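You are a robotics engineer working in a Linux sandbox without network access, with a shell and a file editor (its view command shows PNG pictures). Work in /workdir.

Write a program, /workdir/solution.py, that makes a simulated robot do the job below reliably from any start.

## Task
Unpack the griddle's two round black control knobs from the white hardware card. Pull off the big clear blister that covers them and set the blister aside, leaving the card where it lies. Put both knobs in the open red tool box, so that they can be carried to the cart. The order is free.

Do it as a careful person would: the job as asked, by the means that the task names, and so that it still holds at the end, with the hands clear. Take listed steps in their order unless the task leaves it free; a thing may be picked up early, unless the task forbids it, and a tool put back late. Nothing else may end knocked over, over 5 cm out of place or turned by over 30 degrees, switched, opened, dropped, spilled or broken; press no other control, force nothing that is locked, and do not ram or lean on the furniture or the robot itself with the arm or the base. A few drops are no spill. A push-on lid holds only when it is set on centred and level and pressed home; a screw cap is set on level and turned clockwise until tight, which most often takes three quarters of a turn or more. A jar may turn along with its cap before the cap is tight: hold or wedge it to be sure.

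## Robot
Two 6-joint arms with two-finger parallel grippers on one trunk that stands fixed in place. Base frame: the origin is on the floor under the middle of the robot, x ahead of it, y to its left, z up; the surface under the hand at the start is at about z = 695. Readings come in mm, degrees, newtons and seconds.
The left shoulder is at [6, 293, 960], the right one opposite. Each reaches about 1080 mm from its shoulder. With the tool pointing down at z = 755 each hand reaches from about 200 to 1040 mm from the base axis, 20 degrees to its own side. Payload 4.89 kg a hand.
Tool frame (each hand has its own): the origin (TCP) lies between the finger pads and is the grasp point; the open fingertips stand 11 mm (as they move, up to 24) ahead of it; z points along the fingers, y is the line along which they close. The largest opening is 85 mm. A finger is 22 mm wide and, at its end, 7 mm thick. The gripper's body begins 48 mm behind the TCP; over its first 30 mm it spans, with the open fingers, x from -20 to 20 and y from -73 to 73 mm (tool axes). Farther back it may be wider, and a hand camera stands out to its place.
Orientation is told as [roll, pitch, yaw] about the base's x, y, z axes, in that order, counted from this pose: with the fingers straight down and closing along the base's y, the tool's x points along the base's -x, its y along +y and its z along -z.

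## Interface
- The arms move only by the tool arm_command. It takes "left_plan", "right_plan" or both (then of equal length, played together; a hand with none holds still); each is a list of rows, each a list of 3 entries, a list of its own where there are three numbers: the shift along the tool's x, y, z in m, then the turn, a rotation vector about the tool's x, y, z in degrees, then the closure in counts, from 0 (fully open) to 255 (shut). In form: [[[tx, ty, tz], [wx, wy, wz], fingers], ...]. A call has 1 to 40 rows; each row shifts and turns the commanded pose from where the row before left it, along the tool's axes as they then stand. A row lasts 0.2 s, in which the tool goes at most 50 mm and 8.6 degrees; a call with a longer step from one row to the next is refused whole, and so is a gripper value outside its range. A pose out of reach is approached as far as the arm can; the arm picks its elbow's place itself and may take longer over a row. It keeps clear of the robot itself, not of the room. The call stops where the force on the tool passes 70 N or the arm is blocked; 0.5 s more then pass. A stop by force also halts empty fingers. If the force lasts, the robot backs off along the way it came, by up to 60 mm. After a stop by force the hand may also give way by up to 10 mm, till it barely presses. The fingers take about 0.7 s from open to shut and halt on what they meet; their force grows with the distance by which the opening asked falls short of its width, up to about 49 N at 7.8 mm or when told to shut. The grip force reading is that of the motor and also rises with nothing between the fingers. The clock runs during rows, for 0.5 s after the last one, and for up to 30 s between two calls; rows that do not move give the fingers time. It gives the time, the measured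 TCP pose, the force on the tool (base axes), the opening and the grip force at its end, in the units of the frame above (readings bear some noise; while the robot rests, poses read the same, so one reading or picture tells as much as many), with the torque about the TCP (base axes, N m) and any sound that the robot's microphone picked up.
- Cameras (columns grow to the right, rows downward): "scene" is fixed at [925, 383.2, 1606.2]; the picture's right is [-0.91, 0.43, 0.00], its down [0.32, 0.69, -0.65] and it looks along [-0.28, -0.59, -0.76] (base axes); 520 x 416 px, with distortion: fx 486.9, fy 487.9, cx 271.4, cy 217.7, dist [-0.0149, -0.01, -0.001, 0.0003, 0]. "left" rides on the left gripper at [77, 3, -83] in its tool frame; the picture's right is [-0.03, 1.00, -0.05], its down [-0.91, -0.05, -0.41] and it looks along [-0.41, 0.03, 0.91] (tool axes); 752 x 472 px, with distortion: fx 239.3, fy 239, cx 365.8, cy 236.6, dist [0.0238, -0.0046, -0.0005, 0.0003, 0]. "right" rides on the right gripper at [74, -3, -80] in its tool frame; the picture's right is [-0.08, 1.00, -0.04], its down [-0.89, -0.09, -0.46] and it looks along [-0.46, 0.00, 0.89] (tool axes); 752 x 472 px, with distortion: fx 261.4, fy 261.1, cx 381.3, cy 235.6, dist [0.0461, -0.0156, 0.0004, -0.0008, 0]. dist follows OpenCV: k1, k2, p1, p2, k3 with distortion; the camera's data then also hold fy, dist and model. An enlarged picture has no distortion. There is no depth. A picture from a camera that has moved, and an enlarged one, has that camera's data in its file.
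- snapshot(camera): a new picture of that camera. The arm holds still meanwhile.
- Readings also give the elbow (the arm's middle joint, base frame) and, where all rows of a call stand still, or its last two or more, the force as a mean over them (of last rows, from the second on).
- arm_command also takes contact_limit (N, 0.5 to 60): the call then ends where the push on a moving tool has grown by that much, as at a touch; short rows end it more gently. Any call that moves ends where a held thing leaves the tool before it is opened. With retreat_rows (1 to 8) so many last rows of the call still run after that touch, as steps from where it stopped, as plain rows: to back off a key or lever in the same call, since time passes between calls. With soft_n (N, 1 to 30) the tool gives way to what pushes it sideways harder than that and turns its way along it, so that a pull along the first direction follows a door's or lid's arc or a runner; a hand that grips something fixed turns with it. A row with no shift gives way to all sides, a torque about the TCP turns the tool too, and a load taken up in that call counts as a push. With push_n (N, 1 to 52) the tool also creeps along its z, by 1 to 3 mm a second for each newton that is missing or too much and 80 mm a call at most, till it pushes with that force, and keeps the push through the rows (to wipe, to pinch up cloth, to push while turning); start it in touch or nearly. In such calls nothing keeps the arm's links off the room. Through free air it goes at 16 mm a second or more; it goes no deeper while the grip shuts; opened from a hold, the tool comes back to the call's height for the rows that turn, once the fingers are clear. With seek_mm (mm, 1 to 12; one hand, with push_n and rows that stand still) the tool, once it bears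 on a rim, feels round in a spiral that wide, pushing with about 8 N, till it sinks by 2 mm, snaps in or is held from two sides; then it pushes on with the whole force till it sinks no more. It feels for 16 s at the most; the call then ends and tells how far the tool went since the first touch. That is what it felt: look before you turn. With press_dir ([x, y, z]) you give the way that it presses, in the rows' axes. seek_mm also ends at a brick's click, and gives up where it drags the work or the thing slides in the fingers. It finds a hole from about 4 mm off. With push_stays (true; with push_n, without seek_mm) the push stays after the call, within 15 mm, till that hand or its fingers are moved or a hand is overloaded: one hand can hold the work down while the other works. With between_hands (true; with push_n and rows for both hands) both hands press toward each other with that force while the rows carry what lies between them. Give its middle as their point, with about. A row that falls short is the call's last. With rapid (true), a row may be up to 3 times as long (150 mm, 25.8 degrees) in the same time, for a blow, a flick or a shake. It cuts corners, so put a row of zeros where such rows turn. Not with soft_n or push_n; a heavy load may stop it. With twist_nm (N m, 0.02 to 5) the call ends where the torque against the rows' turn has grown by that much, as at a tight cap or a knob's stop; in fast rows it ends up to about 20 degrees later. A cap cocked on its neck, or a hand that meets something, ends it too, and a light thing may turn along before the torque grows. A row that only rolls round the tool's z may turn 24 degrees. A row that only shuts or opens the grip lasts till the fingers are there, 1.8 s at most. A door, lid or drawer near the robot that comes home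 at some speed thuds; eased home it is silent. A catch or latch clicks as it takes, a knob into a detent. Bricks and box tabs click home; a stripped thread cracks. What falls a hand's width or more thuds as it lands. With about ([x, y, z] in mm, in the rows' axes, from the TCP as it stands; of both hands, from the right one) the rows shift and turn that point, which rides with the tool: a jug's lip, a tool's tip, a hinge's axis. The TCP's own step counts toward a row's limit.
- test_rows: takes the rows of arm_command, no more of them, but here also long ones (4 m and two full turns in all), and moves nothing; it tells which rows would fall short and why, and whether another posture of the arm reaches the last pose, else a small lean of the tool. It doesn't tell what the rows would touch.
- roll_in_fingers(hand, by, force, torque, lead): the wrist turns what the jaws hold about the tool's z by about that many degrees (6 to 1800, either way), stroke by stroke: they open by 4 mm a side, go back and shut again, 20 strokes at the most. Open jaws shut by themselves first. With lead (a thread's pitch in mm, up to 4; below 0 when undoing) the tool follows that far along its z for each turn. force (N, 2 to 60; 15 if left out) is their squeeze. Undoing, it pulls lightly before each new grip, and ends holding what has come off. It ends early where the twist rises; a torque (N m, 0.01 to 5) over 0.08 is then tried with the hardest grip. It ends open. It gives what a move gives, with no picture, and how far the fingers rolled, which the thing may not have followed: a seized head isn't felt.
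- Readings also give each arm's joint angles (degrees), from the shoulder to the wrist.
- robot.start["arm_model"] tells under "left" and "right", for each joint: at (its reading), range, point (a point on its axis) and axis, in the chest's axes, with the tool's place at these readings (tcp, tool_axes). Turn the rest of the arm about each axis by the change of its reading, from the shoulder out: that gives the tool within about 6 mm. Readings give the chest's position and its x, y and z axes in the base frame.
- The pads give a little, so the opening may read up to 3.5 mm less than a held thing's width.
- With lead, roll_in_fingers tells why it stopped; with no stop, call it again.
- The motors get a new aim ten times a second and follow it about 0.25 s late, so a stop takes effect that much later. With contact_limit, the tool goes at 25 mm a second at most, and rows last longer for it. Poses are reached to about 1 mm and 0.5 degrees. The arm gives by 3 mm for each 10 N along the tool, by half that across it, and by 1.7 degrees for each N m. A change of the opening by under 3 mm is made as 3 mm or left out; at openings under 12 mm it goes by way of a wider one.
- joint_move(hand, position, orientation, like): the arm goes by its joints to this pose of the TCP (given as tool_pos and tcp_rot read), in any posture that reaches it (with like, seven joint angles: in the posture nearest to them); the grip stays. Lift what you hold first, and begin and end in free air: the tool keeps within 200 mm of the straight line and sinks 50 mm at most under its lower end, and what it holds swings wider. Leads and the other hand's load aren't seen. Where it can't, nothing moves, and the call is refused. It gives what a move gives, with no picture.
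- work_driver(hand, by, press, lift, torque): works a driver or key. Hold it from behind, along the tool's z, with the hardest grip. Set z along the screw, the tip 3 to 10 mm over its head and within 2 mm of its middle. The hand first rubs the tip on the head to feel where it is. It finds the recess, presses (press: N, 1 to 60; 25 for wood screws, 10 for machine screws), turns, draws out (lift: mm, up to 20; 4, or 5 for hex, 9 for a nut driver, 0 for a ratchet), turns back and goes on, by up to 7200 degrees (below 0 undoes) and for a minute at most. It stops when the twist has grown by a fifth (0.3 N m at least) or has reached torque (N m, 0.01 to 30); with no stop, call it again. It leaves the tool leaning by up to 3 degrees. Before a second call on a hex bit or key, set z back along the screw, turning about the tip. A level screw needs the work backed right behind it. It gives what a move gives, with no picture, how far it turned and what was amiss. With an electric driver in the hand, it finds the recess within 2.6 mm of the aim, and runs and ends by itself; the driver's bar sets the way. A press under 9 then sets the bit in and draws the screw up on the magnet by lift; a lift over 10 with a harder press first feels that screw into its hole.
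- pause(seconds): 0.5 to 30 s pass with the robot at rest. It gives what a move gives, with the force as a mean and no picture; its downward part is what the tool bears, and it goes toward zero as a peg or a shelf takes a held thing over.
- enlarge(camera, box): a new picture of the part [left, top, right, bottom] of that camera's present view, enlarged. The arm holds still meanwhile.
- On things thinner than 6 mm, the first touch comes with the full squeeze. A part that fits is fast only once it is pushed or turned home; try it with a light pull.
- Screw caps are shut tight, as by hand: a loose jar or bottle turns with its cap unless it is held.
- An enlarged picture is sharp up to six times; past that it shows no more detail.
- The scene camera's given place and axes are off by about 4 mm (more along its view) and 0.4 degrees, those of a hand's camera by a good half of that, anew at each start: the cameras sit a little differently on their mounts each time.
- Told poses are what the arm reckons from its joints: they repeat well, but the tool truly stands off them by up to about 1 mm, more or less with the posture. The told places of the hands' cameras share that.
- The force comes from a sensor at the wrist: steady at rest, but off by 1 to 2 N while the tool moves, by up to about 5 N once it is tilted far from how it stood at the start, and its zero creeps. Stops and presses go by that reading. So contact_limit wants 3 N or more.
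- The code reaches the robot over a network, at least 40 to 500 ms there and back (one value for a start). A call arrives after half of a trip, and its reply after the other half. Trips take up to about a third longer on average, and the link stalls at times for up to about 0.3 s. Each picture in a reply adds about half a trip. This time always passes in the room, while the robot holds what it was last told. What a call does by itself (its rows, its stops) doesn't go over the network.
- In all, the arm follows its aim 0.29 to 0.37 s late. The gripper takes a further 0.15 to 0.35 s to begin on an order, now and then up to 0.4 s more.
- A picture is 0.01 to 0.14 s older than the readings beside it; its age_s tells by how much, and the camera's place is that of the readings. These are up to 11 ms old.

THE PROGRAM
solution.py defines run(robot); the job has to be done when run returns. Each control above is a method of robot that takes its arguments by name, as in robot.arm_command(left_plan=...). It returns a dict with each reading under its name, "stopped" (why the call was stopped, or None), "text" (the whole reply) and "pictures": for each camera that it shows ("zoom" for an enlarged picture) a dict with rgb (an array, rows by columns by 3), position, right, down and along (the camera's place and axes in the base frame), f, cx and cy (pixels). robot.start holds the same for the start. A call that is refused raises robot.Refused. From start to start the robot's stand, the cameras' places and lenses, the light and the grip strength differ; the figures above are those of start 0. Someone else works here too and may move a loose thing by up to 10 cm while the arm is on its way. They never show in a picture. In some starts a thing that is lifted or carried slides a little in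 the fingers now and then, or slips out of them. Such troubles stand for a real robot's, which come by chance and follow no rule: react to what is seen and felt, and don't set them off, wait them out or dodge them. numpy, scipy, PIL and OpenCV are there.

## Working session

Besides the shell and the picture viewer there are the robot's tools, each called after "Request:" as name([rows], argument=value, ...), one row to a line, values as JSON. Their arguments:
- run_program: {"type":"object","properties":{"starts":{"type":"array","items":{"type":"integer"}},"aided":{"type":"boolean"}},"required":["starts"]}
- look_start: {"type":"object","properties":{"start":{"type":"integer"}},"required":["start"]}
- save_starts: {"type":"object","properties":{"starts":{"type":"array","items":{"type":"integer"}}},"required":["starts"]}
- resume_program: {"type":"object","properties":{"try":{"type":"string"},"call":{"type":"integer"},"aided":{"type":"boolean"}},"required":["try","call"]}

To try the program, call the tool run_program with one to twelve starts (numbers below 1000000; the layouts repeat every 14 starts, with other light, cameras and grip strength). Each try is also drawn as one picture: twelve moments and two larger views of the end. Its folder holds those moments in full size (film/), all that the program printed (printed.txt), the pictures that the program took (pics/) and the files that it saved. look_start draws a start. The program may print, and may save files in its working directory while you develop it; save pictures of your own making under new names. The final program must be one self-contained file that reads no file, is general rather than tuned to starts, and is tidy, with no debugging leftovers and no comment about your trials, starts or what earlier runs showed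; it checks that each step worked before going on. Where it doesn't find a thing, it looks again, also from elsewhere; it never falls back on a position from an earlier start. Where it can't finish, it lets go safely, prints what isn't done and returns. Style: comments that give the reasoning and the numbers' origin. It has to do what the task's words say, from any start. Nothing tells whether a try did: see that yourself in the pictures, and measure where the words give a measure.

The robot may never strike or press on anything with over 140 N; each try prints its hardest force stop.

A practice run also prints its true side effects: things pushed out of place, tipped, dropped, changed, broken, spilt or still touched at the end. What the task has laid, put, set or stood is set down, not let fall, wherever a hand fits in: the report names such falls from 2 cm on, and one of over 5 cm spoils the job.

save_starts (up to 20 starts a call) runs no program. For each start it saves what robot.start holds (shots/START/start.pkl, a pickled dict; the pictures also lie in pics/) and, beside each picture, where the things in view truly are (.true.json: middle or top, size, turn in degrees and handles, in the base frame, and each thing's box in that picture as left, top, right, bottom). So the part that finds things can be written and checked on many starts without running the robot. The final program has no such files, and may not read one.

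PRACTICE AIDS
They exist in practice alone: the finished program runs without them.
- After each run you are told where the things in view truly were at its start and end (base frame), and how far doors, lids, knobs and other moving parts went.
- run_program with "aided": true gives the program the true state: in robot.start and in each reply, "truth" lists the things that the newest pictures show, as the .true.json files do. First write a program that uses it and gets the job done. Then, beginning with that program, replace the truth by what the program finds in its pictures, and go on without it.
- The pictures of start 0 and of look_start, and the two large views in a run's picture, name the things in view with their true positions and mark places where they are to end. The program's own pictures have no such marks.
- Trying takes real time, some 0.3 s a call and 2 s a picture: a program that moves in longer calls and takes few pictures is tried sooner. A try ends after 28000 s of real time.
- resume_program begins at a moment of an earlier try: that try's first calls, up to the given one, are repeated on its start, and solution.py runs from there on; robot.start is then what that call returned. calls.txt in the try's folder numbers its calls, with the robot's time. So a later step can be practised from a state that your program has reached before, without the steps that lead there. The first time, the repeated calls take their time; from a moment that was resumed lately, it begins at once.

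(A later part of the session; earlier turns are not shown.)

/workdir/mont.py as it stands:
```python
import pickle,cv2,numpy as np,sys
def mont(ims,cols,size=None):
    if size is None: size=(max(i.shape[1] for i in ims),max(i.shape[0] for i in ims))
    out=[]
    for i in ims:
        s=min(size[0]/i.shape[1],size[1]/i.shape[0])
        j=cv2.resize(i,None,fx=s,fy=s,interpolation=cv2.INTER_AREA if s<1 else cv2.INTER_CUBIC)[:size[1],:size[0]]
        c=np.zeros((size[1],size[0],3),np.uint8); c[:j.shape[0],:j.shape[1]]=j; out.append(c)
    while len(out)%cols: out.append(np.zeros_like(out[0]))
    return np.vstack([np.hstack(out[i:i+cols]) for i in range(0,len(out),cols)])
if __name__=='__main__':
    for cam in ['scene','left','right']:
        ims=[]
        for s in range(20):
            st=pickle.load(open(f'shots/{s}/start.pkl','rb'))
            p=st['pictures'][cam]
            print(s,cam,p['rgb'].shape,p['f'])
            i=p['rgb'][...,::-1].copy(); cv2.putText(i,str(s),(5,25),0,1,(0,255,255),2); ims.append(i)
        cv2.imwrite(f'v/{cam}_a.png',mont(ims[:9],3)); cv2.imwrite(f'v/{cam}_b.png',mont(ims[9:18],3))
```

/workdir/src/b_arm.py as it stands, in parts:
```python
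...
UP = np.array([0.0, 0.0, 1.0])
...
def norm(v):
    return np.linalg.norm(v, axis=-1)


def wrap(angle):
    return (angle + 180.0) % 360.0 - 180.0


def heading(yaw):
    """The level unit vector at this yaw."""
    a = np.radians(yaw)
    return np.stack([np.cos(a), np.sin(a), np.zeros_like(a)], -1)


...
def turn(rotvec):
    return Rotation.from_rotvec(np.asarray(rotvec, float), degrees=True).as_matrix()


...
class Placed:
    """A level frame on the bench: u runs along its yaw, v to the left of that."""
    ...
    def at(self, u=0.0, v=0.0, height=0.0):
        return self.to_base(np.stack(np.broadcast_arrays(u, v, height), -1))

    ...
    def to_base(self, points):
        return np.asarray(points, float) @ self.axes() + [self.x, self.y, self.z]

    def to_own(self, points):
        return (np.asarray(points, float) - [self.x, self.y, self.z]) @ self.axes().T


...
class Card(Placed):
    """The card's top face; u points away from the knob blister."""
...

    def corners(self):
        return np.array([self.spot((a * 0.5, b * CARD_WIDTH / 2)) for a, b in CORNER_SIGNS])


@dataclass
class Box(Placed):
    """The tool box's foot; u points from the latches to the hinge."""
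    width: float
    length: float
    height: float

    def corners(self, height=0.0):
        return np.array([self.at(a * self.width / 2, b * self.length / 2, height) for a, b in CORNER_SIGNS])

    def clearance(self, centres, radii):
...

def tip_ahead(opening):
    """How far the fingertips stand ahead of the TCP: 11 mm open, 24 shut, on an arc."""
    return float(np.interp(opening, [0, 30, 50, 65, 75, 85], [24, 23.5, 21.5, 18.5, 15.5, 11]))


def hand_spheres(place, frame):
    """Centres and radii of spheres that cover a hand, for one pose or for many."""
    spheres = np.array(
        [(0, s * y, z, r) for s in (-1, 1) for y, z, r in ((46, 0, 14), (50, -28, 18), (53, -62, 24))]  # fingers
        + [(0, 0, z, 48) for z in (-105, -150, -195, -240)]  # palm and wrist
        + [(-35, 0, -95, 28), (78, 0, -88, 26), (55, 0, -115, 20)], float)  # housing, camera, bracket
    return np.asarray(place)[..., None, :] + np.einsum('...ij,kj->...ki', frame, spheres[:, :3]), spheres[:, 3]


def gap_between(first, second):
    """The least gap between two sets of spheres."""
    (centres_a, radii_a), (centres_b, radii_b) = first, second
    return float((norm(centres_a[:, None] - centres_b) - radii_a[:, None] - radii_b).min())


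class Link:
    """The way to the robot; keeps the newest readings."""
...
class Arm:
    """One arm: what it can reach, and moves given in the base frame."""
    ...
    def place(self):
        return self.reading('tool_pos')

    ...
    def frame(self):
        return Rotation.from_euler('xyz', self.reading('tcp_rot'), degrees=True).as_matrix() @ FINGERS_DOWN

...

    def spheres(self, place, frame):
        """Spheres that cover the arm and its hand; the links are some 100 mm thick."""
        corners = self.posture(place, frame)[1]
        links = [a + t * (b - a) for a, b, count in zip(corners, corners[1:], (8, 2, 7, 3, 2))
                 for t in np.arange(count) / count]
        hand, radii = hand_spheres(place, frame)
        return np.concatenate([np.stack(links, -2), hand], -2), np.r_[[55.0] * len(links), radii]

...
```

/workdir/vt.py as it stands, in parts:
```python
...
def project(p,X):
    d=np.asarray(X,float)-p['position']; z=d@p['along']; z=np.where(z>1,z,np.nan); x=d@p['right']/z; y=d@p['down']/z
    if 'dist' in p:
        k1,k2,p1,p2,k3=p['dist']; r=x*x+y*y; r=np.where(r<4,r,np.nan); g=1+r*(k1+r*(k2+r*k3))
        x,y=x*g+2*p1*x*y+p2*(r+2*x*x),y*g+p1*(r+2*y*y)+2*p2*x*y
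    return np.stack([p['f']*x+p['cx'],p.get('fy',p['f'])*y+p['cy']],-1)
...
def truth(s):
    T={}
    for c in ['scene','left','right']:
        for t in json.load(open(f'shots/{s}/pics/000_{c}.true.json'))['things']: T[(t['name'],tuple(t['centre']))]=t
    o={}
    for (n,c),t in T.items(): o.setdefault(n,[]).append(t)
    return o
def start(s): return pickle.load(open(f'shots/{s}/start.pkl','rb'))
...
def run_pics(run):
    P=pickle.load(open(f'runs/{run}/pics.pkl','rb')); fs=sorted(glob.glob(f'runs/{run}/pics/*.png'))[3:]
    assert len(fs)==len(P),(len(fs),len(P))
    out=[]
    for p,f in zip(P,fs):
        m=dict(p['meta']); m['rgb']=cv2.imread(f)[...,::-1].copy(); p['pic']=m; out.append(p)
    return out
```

View /workdir/v/a.png

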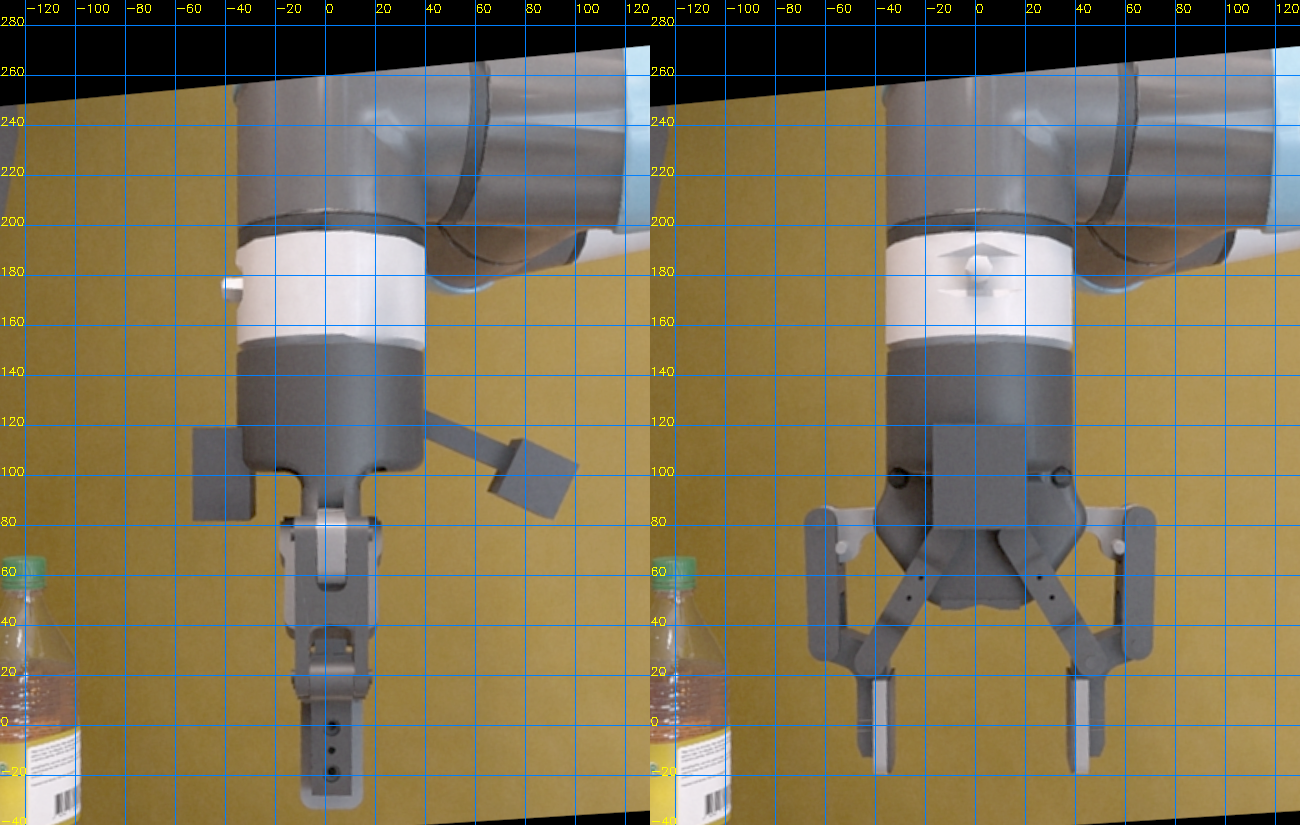

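```bash
cd /workdir; python3 - <<'E'
s=open('src/b_arm.py').read()
a=s.index('def tip_ahead'); b=s.index('def gap_between')
s=s[:a]+'''def tip_ahead(opening):
    """How far the fingertips stand ahead of the TCP: 11 mm open, 24 shut, on an arc."""
    return float(np.interp(opening, [30, 50, 70, 78, 85], [24, 22.5, 19, 15, 11]))


def hand_spheres(place, frame, opening=WIDE_OPEN):
    """Centres and radii of spheres that cover a hand's outline, for one pose or for many."""
    finger, tip = opening / 2 + 5, tip_ahead(opening)
    jaw = [(finger, tip - 9, 13), (finger + 2, tip - 27, 15),  # pad
           (finger + 14, tip - 54, 20), (55, -75, 20)]  # knuckles
    spheres = np.array(
        [(0, side * y, z, r) for y, z, r in jaw for side in (-1, 1)]
        + [(0, 0, z, 40) for z in (-110, -135, -160, -190, -220, -250)]  # palm and wrist
        + [(-37, 0, -90, 24), (-37, 0, -110, 24), (81, 0, -98, 24)], float)  # housing and camera
    return np.asarray(place)[..., None, :] + spheres[:, :3] @ np.swapaxes(frame, -1, -2), spheres[:, 3]


'''+s[b:]
s=s.replace('''    def spheres(self, place, frame):''','''    def spheres(self, place, frame, opening=WIDE_OPEN):''').replace("hand_spheres(place, frame)\n        return np.conc","hand_spheres(place, frame, opening)\n        return np.conc")
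s=s.replace('''for a, b in CORNER_SIGNS])


@dataclass
class Box''','''for a, b in CORNER_SIGNS])

    def outline(self, _eye):
        """The corners' numbers for each edge that stands out against the bench."""
        return [(i, (i + 1) % 4) for i in range(4)]


@dataclass
class Box''')
s=s.replace('''    def corners(self, height=0.0):
        return np.array([self.at(a * self.width / 2, b * self.length / 2, height) for a, b in CORNER_SIGNS])
''','''    def corners(self):
        """Four at the foot, then four at the rim."""
        return self.to_base([(a * self.width / 2, b * self.length / 2, height)
                             for height in (0, self.height) for a, b in CORNER_SIGNS])

    def outline(self, eye):
        """The corners' numbers for each edge of the silhouette seen from there."""
        u, v, _ = self.to_own(eye)
        facing = [v < -self.length / 2, u > self.width / 2, v > self.length / 2, u < -self.width / 2]
        level = [(i, (i + 1) % 4) if facing[i] else (i + 4, (i + 1) % 4 + 4) for i in range(4)]
        return level + [(i, i + 4) for i in range(4) if facing[i] != facing[i - 1]]
''')
open('src/b_arm.py','w').write(s)
E
cat > src/c_vision.py <<'E'
# --------------------------------------------------------------------------
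# Pictures
# --------------------------------------------------------------------------

class View:
    """A picture with its camera. Pixels that show the robot itself read as NaN.

    mount is the camera's error on its bracket (a shift in mm and a rotation
    vector in degrees, in its own axes), shared by all views of that camera.
    """

    def __init__(self, camera, picture, mount, arms):
        self.camera, self.mount = camera, mount
        self.told_eye = np.array(picture['position'], float)
        self.told_axes = np.array([picture[key] for key in ('right', 'down', 'along')], float).T
        self.matrix = np.array([[picture['f'], 0, picture['cx']],
                                [0, picture.get('fy', picture['f']), picture['cy']], [0, 0, 1]], float)
        self.distortion = np.array(picture.get('dist', np.zeros(5)), float)
        # In logarithms, light and colour cast only add constants; the 12 keeps grain out of the blacks.
        self.colours = np.log(np.asarray(picture['rgb'], np.float32) + 12)
        self.colours[self.robot_mask(arms)] = np.nan

    def pose(self, mount=None):
        mount = self.mount if mount is None else mount
        return self.told_eye + self.told_axes @ mount[:3], self.told_axes @ turn(mount[3:])

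    @property
    def eye(self):
        return self.pose()[0]

    def robot_mask(self, arms):
        rows, columns = self.colours.shape[:2]
        pixels = np.stack(np.meshgrid(np.arange(1.5, columns, 4), np.arange(1.5, rows, 4)), -1)
        rays = self.rays(pixels) @ self.told_axes.T
        hidden = np.zeros(rays.shape[:2], bool)
        for arm in arms:
            centres, radii = arm.spheres(arm.place, arm.frame, arm.width)
            if arm.name == self.camera:
                # The own jaws are too near for spheres: test the rays where they cross the jaws' two flat sides.
                eye, own = (self.told_eye - arm.place) @ arm.frame, rays @ arm.frame
                for x in (-12, 12):
                    hit = eye + own * ((x - eye[0]) / np.minimum(own[..., :1], -1e-6))
                    out, back = np.abs(hit[..., 1]) - arm.width / 2, tip_ahead(arm.width) - hit[..., 2]
                    hidden |= ((back > -4) & (out > -4) & (out < 20)) | ((back > 28) & (out < 50) & (x > 0))
                keep = norm(centres - self.told_eye) > 160
                centres, radii = centres[keep], radii[keep]
            offsets = centres - self.told_eye
            ahead = rays @ offsets.T
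            hidden |= ((ahead > 0) & (norm(offsets) ** 2 - ahead ** 2 < (radii + 8) ** 2)).any(-1)
        return cv2.resize(hidden.astype(np.uint8), (columns, rows), interpolation=cv2.INTER_NEAREST) > 0

    def rays(self, pixels):
        """Unit rays through these pixels, in the camera's own axes."""
        flat = cv2.undistortPoints(pixels.reshape(-1, 1, 2), self.matrix, self.distortion).reshape(pixels.shape)
        rays = np.concatenate([flat, np.ones_like(flat[..., :1])], -1)
        return rays / norm(rays)[..., None]

    def pixels(self, points):
        eye, axes = self.pose()
        own = (points - eye) @ axes
        depth = np.maximum(own[..., 2], 1e-3)
        x, y = own[..., 0] / depth, own[..., 1] / depth
        k1, k2, p1, p2, k3 = self.distortion
        r2 = np.minimum(x * x + y * y, 4.0)  # the lens formula folds back far outside the picture
        radial = 1 + r2 * (k1 + r2 * (k2 + r2 * k3))
        bent = np.stack([x * radial + 2 * p1 * x * y + p2 * (r2 + 2 * x * x),
                         y * radial + p1 * (r2 + 2 * y * y) + 2 * p2 * x * y], -1)
        return np.where((r2 < 4)[..., None], bent * self.matrix.diagonal()[:2] + self.matrix[:2, 2], -9.0)

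    def read(self, points):
        """The log colours at a two-dimensional array of points in the base frame."""
        return cv2.remap(self.colours, self.pixels(points).astype(np.float32), None, cv2.INTER_LINEAR,
                         borderValue=(np.nan,) * 3)


def paleness(colours):
    """High on white, grey and black; low on wood, which lacks blue."""
    return colours[..., 2] - colours[..., 0]


def blackness(colours):
    """High on the box and the knobs; low on wood, paper and the red lid alike."""
    return -colours[..., 0]


def level_grid(frame, half_size, step, height=0.0):
    """A square of points round a frame's origin; columns run along u, rows along v."""
    ticks = np.arange(-half_size, half_size + step / 2, step)
    return frame.at(ticks[None, :], ticks[:, None], height)


def known_mean(layers, otherwise):
    """The mean over the first axis, leaving out NaN."""
    count = np.isfinite(layers).sum(0)
    return np.where(count > 0, np.nansum(layers, 0) / np.maximum(count, 1), otherwise).astype(np.float32)


def trace_outline(view, thing, feature, reach):
    """Look for a thing's edges within reach (mm) of where it is thought to be.

    Returns the rays to the edge points found, the corner numbers of their
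    edges, and the number of points that were in view.
    """
    corners, eye = thing.corners(), view.eye
    rays, edges, in_view = [np.zeros((0, 3))], [], 0
    for i, j in thing.outline(eye):
        line = (corners[j] - corners[i]) / norm(corners[j] - corners[i])
        # Corners are rounded, so the points begin 12 mm from them.
        points = np.linspace(corners[i] + 12 * line, corners[j] - 12 * line, 20)
        outward = np.cross(corners[i] - eye, line)
        outward *= np.sign(outward @ (corners[i] - corners.mean(0))) / norm(outward)
        pixel = norm(points.mean(0) - eye) / view.matrix[0, 0]
        offsets = np.arange(-reach - 3 * pixel, reach + 3 * pixel, pixel / 4)
        across = points[:, None] + offsets[:, None] * outward
        profiles = np.mean([feature(view.read(across + shift * line)) for shift in (-3, -1, 1, 3)], 0)
        # The slope under a blur of one pixel, scaled to read as the height of a sharp step.
        drop = -10 * ndimage.gaussian_filter1d(profiles, 4, axis=1, order=1, mode='nearest')
        visible = np.isfinite(drop[:, len(offsets) // 2])
        drop = np.nan_to_num(drop)
        # Of equally clear steps, the one nearer to the expected place wins.
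        peaks = (drop == ndimage.maximum_filter1d(drop, 9, axis=1)) & (drop > 0.06)
        merit = np.where(peaks, np.minimum(drop, 0.5) * (1 - 0.5 * np.abs(offsets) / offsets[-1]), 0)
        found = visible & peaks.any(1)
        in_view += visible.sum()
        if found.any():
            rays.append(view.rays(view.pixels(across[found, merit.argmax(1)[found]])))
            edges += [(i, j)] * found.sum()
    return np.concatenate(rays), np.array(edges, int).reshape(-1, 2), in_view


def fit_outline(views, thing, feature, reaches, doubt, calibrate=False):
    """Move and size a card or box until its edges lie on those in the pictures.

    doubt tells for each of the thing's numbers how far it may be off. With
    calibrate, the cameras' mounts are fitted along with it. Returns the thing
    and the share of its visible outline that lies on an edge.
    """
    kind, first = type(thing), np.array(astuple(thing), float)
    mounts = {view.camera: view.mount for view in views} if calibrate else {}
    # The mounts' stated errors: 4 mm and 0.4 degrees, a good half of that on a hand.
    spread = np.concatenate([doubt] + [np.repeat([4.0, 0.4], 3) * (1 if name == 'scene' else 0.55) for name in mounts])
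    expected = np.r_[first, np.zeros(6 * len(mounts))]
    numbers = np.concatenate([first, *mounts.values()])

    def misses(x, traces):
        """By how many pixels each ray passes its edge."""
        corners = kind(*x[:len(first)]).corners()
        fitted = dict(zip(mounts, x[len(first):].reshape(-1, 6)))
        result = []
        for view, (rays, edges, _) in zip(views, traces):
            eye, axes = view.pose(fitted.get(view.camera))
            normals = np.cross(corners[edges[:, 0]] - eye, corners[edges[:, 1]] - eye)
            result.append((rays @ axes.T * normals).sum(-1) / norm(normals) * view.matrix[0, 0])
        return np.concatenate(result)

    def cost(x, traces, tolerance):
        # Points on one edge share their errors, so each counts as two pixels
        # uncertain; misses far beyond the tolerance are other things' edges.
        miss = misses(x, traces) / tolerance
        return np.r_[tolerance / 2 * np.sign(miss) * np.sqrt(np.log1p(miss ** 2)), (x - expected) / spread]

    support = 0.0
    for reach in reaches:
        traces = [trace_outline(view, thing, feature, reach) for view in views]
        numbers = least_squares(cost, numbers, x_scale=spread, max_nfev=25, args=(traces, max(reach / 8, 0.6))).x
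        thing = kind(*map(float, numbers[:len(first)]))
        # Less than half an outline (40 points) in view cannot give full support.
        support = (np.abs(misses(numbers, traces)) < 2).sum() / max(sum(trace[2] for trace in traces), 40)
    for mount, fitted in zip(mounts.values(), numbers[len(first):].reshape(-1, 6)):
        mount[:] = fitted
    return thing, float(support)


# --------------------------------------------------------------------------
# Finding the card and the box
# --------------------------------------------------------------------------

def card_pattern(length, step):
    """The card in paleness and blackness: a pale oblong on wood, with two dark discs."""
    u = np.arange(-round(0.6 * length / step), round(0.6 * length / step) + 1)[None, :] * step / length
    v = np.arange(-round(0.5 * length / step), round(0.5 * length / step) + 1)[:, None] * step / length
    face = (np.abs(u) < 0.5) & (np.abs(v) < CARD_WIDTH / 2)
    knobs = np.hypot(u - BLISTER_MIDDLE[0], np.abs(v - BLISTER_MIDDLE[1]) - BLISTER_LENGTH / 4) < KNOB_DIAMETER / 2
    return [cv2.GaussianBlur(layer.astype(np.float32), (0, 0), 1) for layer in (face, knobs)]


def search_card(view, bench_z, lengths):
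    """The card anywhere in one view, taken to lie at this height; None if it isn't there."""
    step, guesses = 8.0, []
    patterns = [card_pattern(length, step) for length in lengths]
    for yaw in range(0, 360, 10):
        grid = level_grid(Placed(600, 0, bench_z, yaw), 1000, step)  # all that the arms reach
        colours = view.read(grid)
        layers = [np.nan_to_num(layer, nan=np.nanmedian(layer)) for layer in (paleness(colours), blackness(colours))]
        for length, pattern in zip(lengths, patterns):
            face, knobs = (np.maximum(cv2.matchTemplate(layer, part, cv2.TM_CCOEFF_NORMED), 0)
                           for layer, part in zip(layers, pattern))
            _, score, _, (column, row) = cv2.minMaxLoc(face * knobs)
            middle = grid[row + pattern[0].shape[0] // 2, column + pattern[0].shape[1] // 2]
            guesses.append((score, Card(*middle, yaw, length)))
    for score, guess in sorted(guesses, key=lambda g: -g[0])[:6]:
        card, support = fit_outline([view], guess, paleness, (20, 8, 4), [30, 30, 0.01, 15, 40])
        if score > 0.12 and support > 0.65 and abs(card.length / guess.length - 1) < 0.15:
            return card
    return None


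def locate_card(views, bench_z):
    """The card from views whose distance to the bench is only guessed; None if none shows it.

    Each view that finds it gives a sight line to its middle. The two that pass
    nearest to each other fix its height; a lone one goes by the card's usual size.
    """
    lengths = USUAL_CARD_LENGTH * 1.13 ** np.arange(-2, 3)
    found = [(view, card) for view in views if (card := search_card(view, bench_z, lengths))]
    sizes = np.arange(0.75, 1.25, 0.002) * USUAL_CARD_LENGTH
    lines = [view.eye + (card.at() - view.eye) * (sizes / card.length)[:, None] for view, card in found]
    best = None
    for i, j in combinations(range(len(found)), 2):
        gaps = norm(lines[i][:, None] - lines[j])
        a, b = np.unravel_index(gaps.argmin(), gaps.shape)
        if gaps[a, b] < (best[0] if best else 25) and abs(wrap(found[i][1].yaw - found[j][1].yaw)) < 8:
            best = gaps[a, b], Card(*(lines[i][a] + lines[j][b]) / 2, found[i][1].yaw, (sizes[a] + sizes[b]) / 2)
    if best:
        return best[1]
    return Card(*lines[0][len(sizes) // 2], found[0][1].yaw, USUAL_CARD_LENGTH) if found else None


def search_box(views, bench_z):
    """The tool box: a black block with a red lid standing behind it. None if it isn't seen."""
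    step, (width, length, height) = 15.0, USUAL_BOX
    whole = level_grid(Placed(600, 0, bench_z, 0), 700, step)
    # The bench and the floor make up most of a picture; the box is under half as bright.
    limits = [np.nanpercentile(blackness(view.read(whole)), 30) + 0.6 for view in views]

    def shown(grid, heights, test):
        colours = [(view.read(grid + h * UP), limit) for h in heights for view, limit in zip(views, limits)]
        return known_mean([np.where(np.isnan(c[..., 0]), np.nan, test(c, limit)) for c, limit in colours], 0.3)

    def red(colours, _limit):
        return colours[..., 0] - colours[..., 1] > 0.7  # wood stays under 0.55

    def mean_over(layer, u_size, v_size):
        return cv2.blur(layer, (int(u_size / step) | 1, int(v_size / step) | 1))

    guesses = []
    for yaw in range(0, 360, 10):
        grid = level_grid(Placed(700, 0, bench_z, yaw), 1100, step)
        body = shown(grid, (0.1 * height, 0.9 * height), lambda c, limit: (blackness(c) > limit) | red(c, limit)) ** 2
        lid = shown(grid + (width / 2 + 55) * heading(yaw), (height + 0.3 * width, height + 0.7 * width), red) ** 2
        score = (np.maximum(mean_over(body, width, length) - 0.8 * mean_over(body, width + 120, length + 120), 0)
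                 * mean_over(lid, 45, length))
        _, top, _, (column, row) = cv2.minMaxLoc(score)
        guesses.append((top, Box(*grid[row, column], yaw, *USUAL_BOX)))
    fits = [fit_outline(views, guess, blackness, (50, 30, 15, 6), [40, 40, 1, 15, 25, 35, 12])
            for _, guess in sorted(guesses, key=lambda g: -g[0])[:3]]
    box, support = max(fits, key=lambda fit: fit[1])
    DEBUG['box']=support
    plausible = np.all(np.abs(np.array(astuple(box)[4:]) / USUAL_BOX - 1) < 0.3)
    return box if plausible and support > 0.4 else None


E
cat > src/a_head.py <<'E'
from dataclasses import astuple, dataclass, replace
from itertools import combinations, product

import cv2
import numpy as np
from scipy import ndimage
from scipy.optimize import least_squares
from scipy.spatial.transform import Rotation
DEBUG={}
CARD_WIDTH=.808; CORNER_SIGNS=((-1,-1),(1,-1),(1,1),(-1,1))
WIDE_OPEN=85.3; SPARE_STRETCH=6; BRISK=220; CARRY=130; GUARDED=25; GENTLE=10
BLISTER_MIDDLE=(-.306,.06); BLISTER_WIDTH=.322; BLISTER_LENGTH=.63; KNOB_DIAMETER=.258
HOLD_MIDDLE=(.10,.226); HOLD_SPAN=.228
USUAL_CARD_LENGTH=228.0; USUAL_BOX=(228.0,410.0,132.0)
E
cat > dv.py <<'E'
import time,sys,warnings
exec(''.join(open(f'src/{n}.py').read() for n in('a_head','b_arm','c_vision','d_more','e_plan') if __import__('os').path.exists(f'src/{n}.py')))
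from vt import start,truth,run_pics
from mont import mont
class _R: pass
def mkarms(st):
    r=_R();r.start=st;l=Link(r);return [Arm(l,'left'),Arm(l,'right')]
def start_views(s):
    st=start(s);arms=mkarms(st);M={c:np.zeros(6) for c in('scene','left','right')}
    return [View(c,st['pictures'][c],M[c],arms) for c in ('left','right','scene')],M,arms
def run_views(run,M,arms):
    out=[]
    for p in run_pics(run):
        arms[0].link.readings.update(p['readings']); v=View(p['cam'],p['pic'],M[p['cam']],arms); v.truth=p['truth']; v.rgb=p['pic']['rgb']; v.readings=p['readings']; out.append(v)
    return out
def tcard(T): c=T['hardware card'][0]; return Card(*c['centre'][:2],c['foot_top_z'][0]+1,c['yaw'],c['size'][0])
def tbox(T): c=T['tool box'][0]; return Box(*c['centre'][:2],c['foot_top_z'][0],c['yaw']+90,c['size'][1],c['size'][0],c['size'][2])
def err(a,b):
    if a is None: return None
    d=np.array(astuple(a))-astuple(b);d[3]=wrap(d[3]);d[:3]=b.axes()@d[:3];return np.round(d,1).tolist()
def img(c): return np.clip(np.nan_to_num(np.exp(c)-12,nan=0)+np.isnan(c)*np.array([0,0,160]),0,255).astype(np.uint8)[...,::-1].copy()
E
cat > t1.py <<'E'
from dv import *
ims=[]
for s in range(int(sys.argv[1]),int(sys.argv[2])):
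    V,M,arms=start_views(s);T=truth(s);t=time.time()
    z0=min(a.place[2] for a in arms)-370
    c=locate_card(V,z0);t1=time.time()
    c2,sup=fit_outline(V,c,paleness,(12,5,3),[20,20,20,5,20],True)
    b=search_box(V,c2.z-1)
    print(s,round(z0-tcard(T).z),err(c2,tcard(T)),round(sup,2),'box',err(b,tbox(T)),round(DEBUG['box'],2),round(t1-t,1),round(time.time()-t1,1),flush=True)
    if s<2: ims+=[img(v.colours) for v in V]
if ims: cv2.imwrite('v/a.png',mont(ims,3,(500,320)))
E
python3 t1.py 0 20
```

```text
0 -8 [-0.8, -0.5, 2.2, -0.2, 1.6] 1.0 box [38.0, -2.0, 2.2, 0.2, 57.3, 0.8, -8.1] 0.9 1.3 1.2
1 -4 [-0.2, -0.6, -2.8, -0.1, 3.4] 1.0 box [4.1, -2.6, -3.0, -0.1, -17.8, 1.0, -8.4] 0.82 1.3 1.1
2 12 [0.5, 1.6, 3.7, -0.4, 0.1] 1.0 box [-2.5, 3.8, 3.4, 0.1, -22.4, -5.7, -8.2] 0.95 1.3 1.0
3 5 [1.5, 0.1, 0.5, 0.6, 1.7] 0.99 box [2.8, 3.1, 0.5, 0.5, -18.1, -7.4, -5.8] 0.93 1.2 1.0
4 51 [-0.5, -0.6, -0.7, -0.3, 2.1] 1.0 box [-5.2, -2.7, -0.7, 0.6, -34.2, 2.5, -12.6] 0.89 1.2 1.0
5 -26 [1.7, -1.1, 6.8, 0.1, 0.2] 0.98 box [26.4, 2.6, 6.7, 0.4, 33.7, -3.8, -8.3] 0.8 1.3 1.2
6 -6 [0.1, 1.4, 0.3, -0.2, 1.4] 1.0 box [-0.4, -0.3, 0.1, -0.1, -15.8, -2.2, -10.2] 0.96 1.2 1.0
7 16 [0.4, 0.0, -1.5, 0.1, 1.5] 1.0 box None 0.44 1.3 1.2
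8 -12 [0.7, 3.0, -1.2, 0.3, 2.1] 1.0 box [315.4, 82.8, -1.2, -179.3, -53.6, 2.1, -1.0] 0.46 1.2 1.1
9 -5 [1.8, 0.3, -3.9, 0.5, 2.5] 0.99 box [2.1, 12.9, -3.9, 0.4, -21.3, -22.1, -9.8] 0.87 1.2 1.1
10 55 [1.2, -0.3, -3.7, -0.4, 1.4] 1.0 box [1.6, -1.3, -3.6, 0.1, -18.3, 0.2, -2.4] 0.97 1.2 0.9
11 -9 [2.8, -0.2, -0.5, -0.3, 1.8] 0.97 box [-3.4, 4.1, -0.9, 0.0, -27.6, -7.9, -5.3] 0.81 1.2 1.0
12 -10 [3.6, -0.3, -3.3, 0.7, 2.0] 1.0 box [6.1, 3.3, -3.3, 0.6, -18.1, -0.7, -6.6] 0.99 1.2 1.0
13 -34 [-0.0, 1.0, 3.0, -0.1, 1.7] 0.99 box [-0.8, -0.9, 3.3, -0.2, -19.0, -0.6, -11.1] 0.88 1.2 1.1
14 -12 [0.6, 0.1, 0.4, -0.2, 2.5] 1.0 box [20.6, -0.5, 0.5, 0.2, 22.7, -0.1, -7.3] 0.88 1.2 1.2
15 14 [-1.6, 2.9, -4.2, -0.2, 2.6] 0.8 box [-9.9, 15.7, -3.7, -0.3, -34.5, -24.4, 8.2] 0.7 1.2 1.2
16 -9 [0.0, -0.5, -1.6, -0.6, 3.6] 1.0 box None 0.58 1.3 1.1
17 48 [-3.7, 1.3, -2.8, -0.7, 3.2] 0.99 box [-15.9, -8.2, -2.5, 0.1, -46.0, 5.3, -9.1] 0.84 1.2 1.0
18 21 [-0.8, 2.8, -1.7, -0.5, 1.9] 0.98 box None 0.29 1.2 1.1
19 23 [-2.1, -0.6, 0.8, 0.2, 1.9] 1.0 box [-2.1, 2.5, 0.9, 0.9, -35.0, -13.3, -4.7] 0.82 1.2 1.1
```

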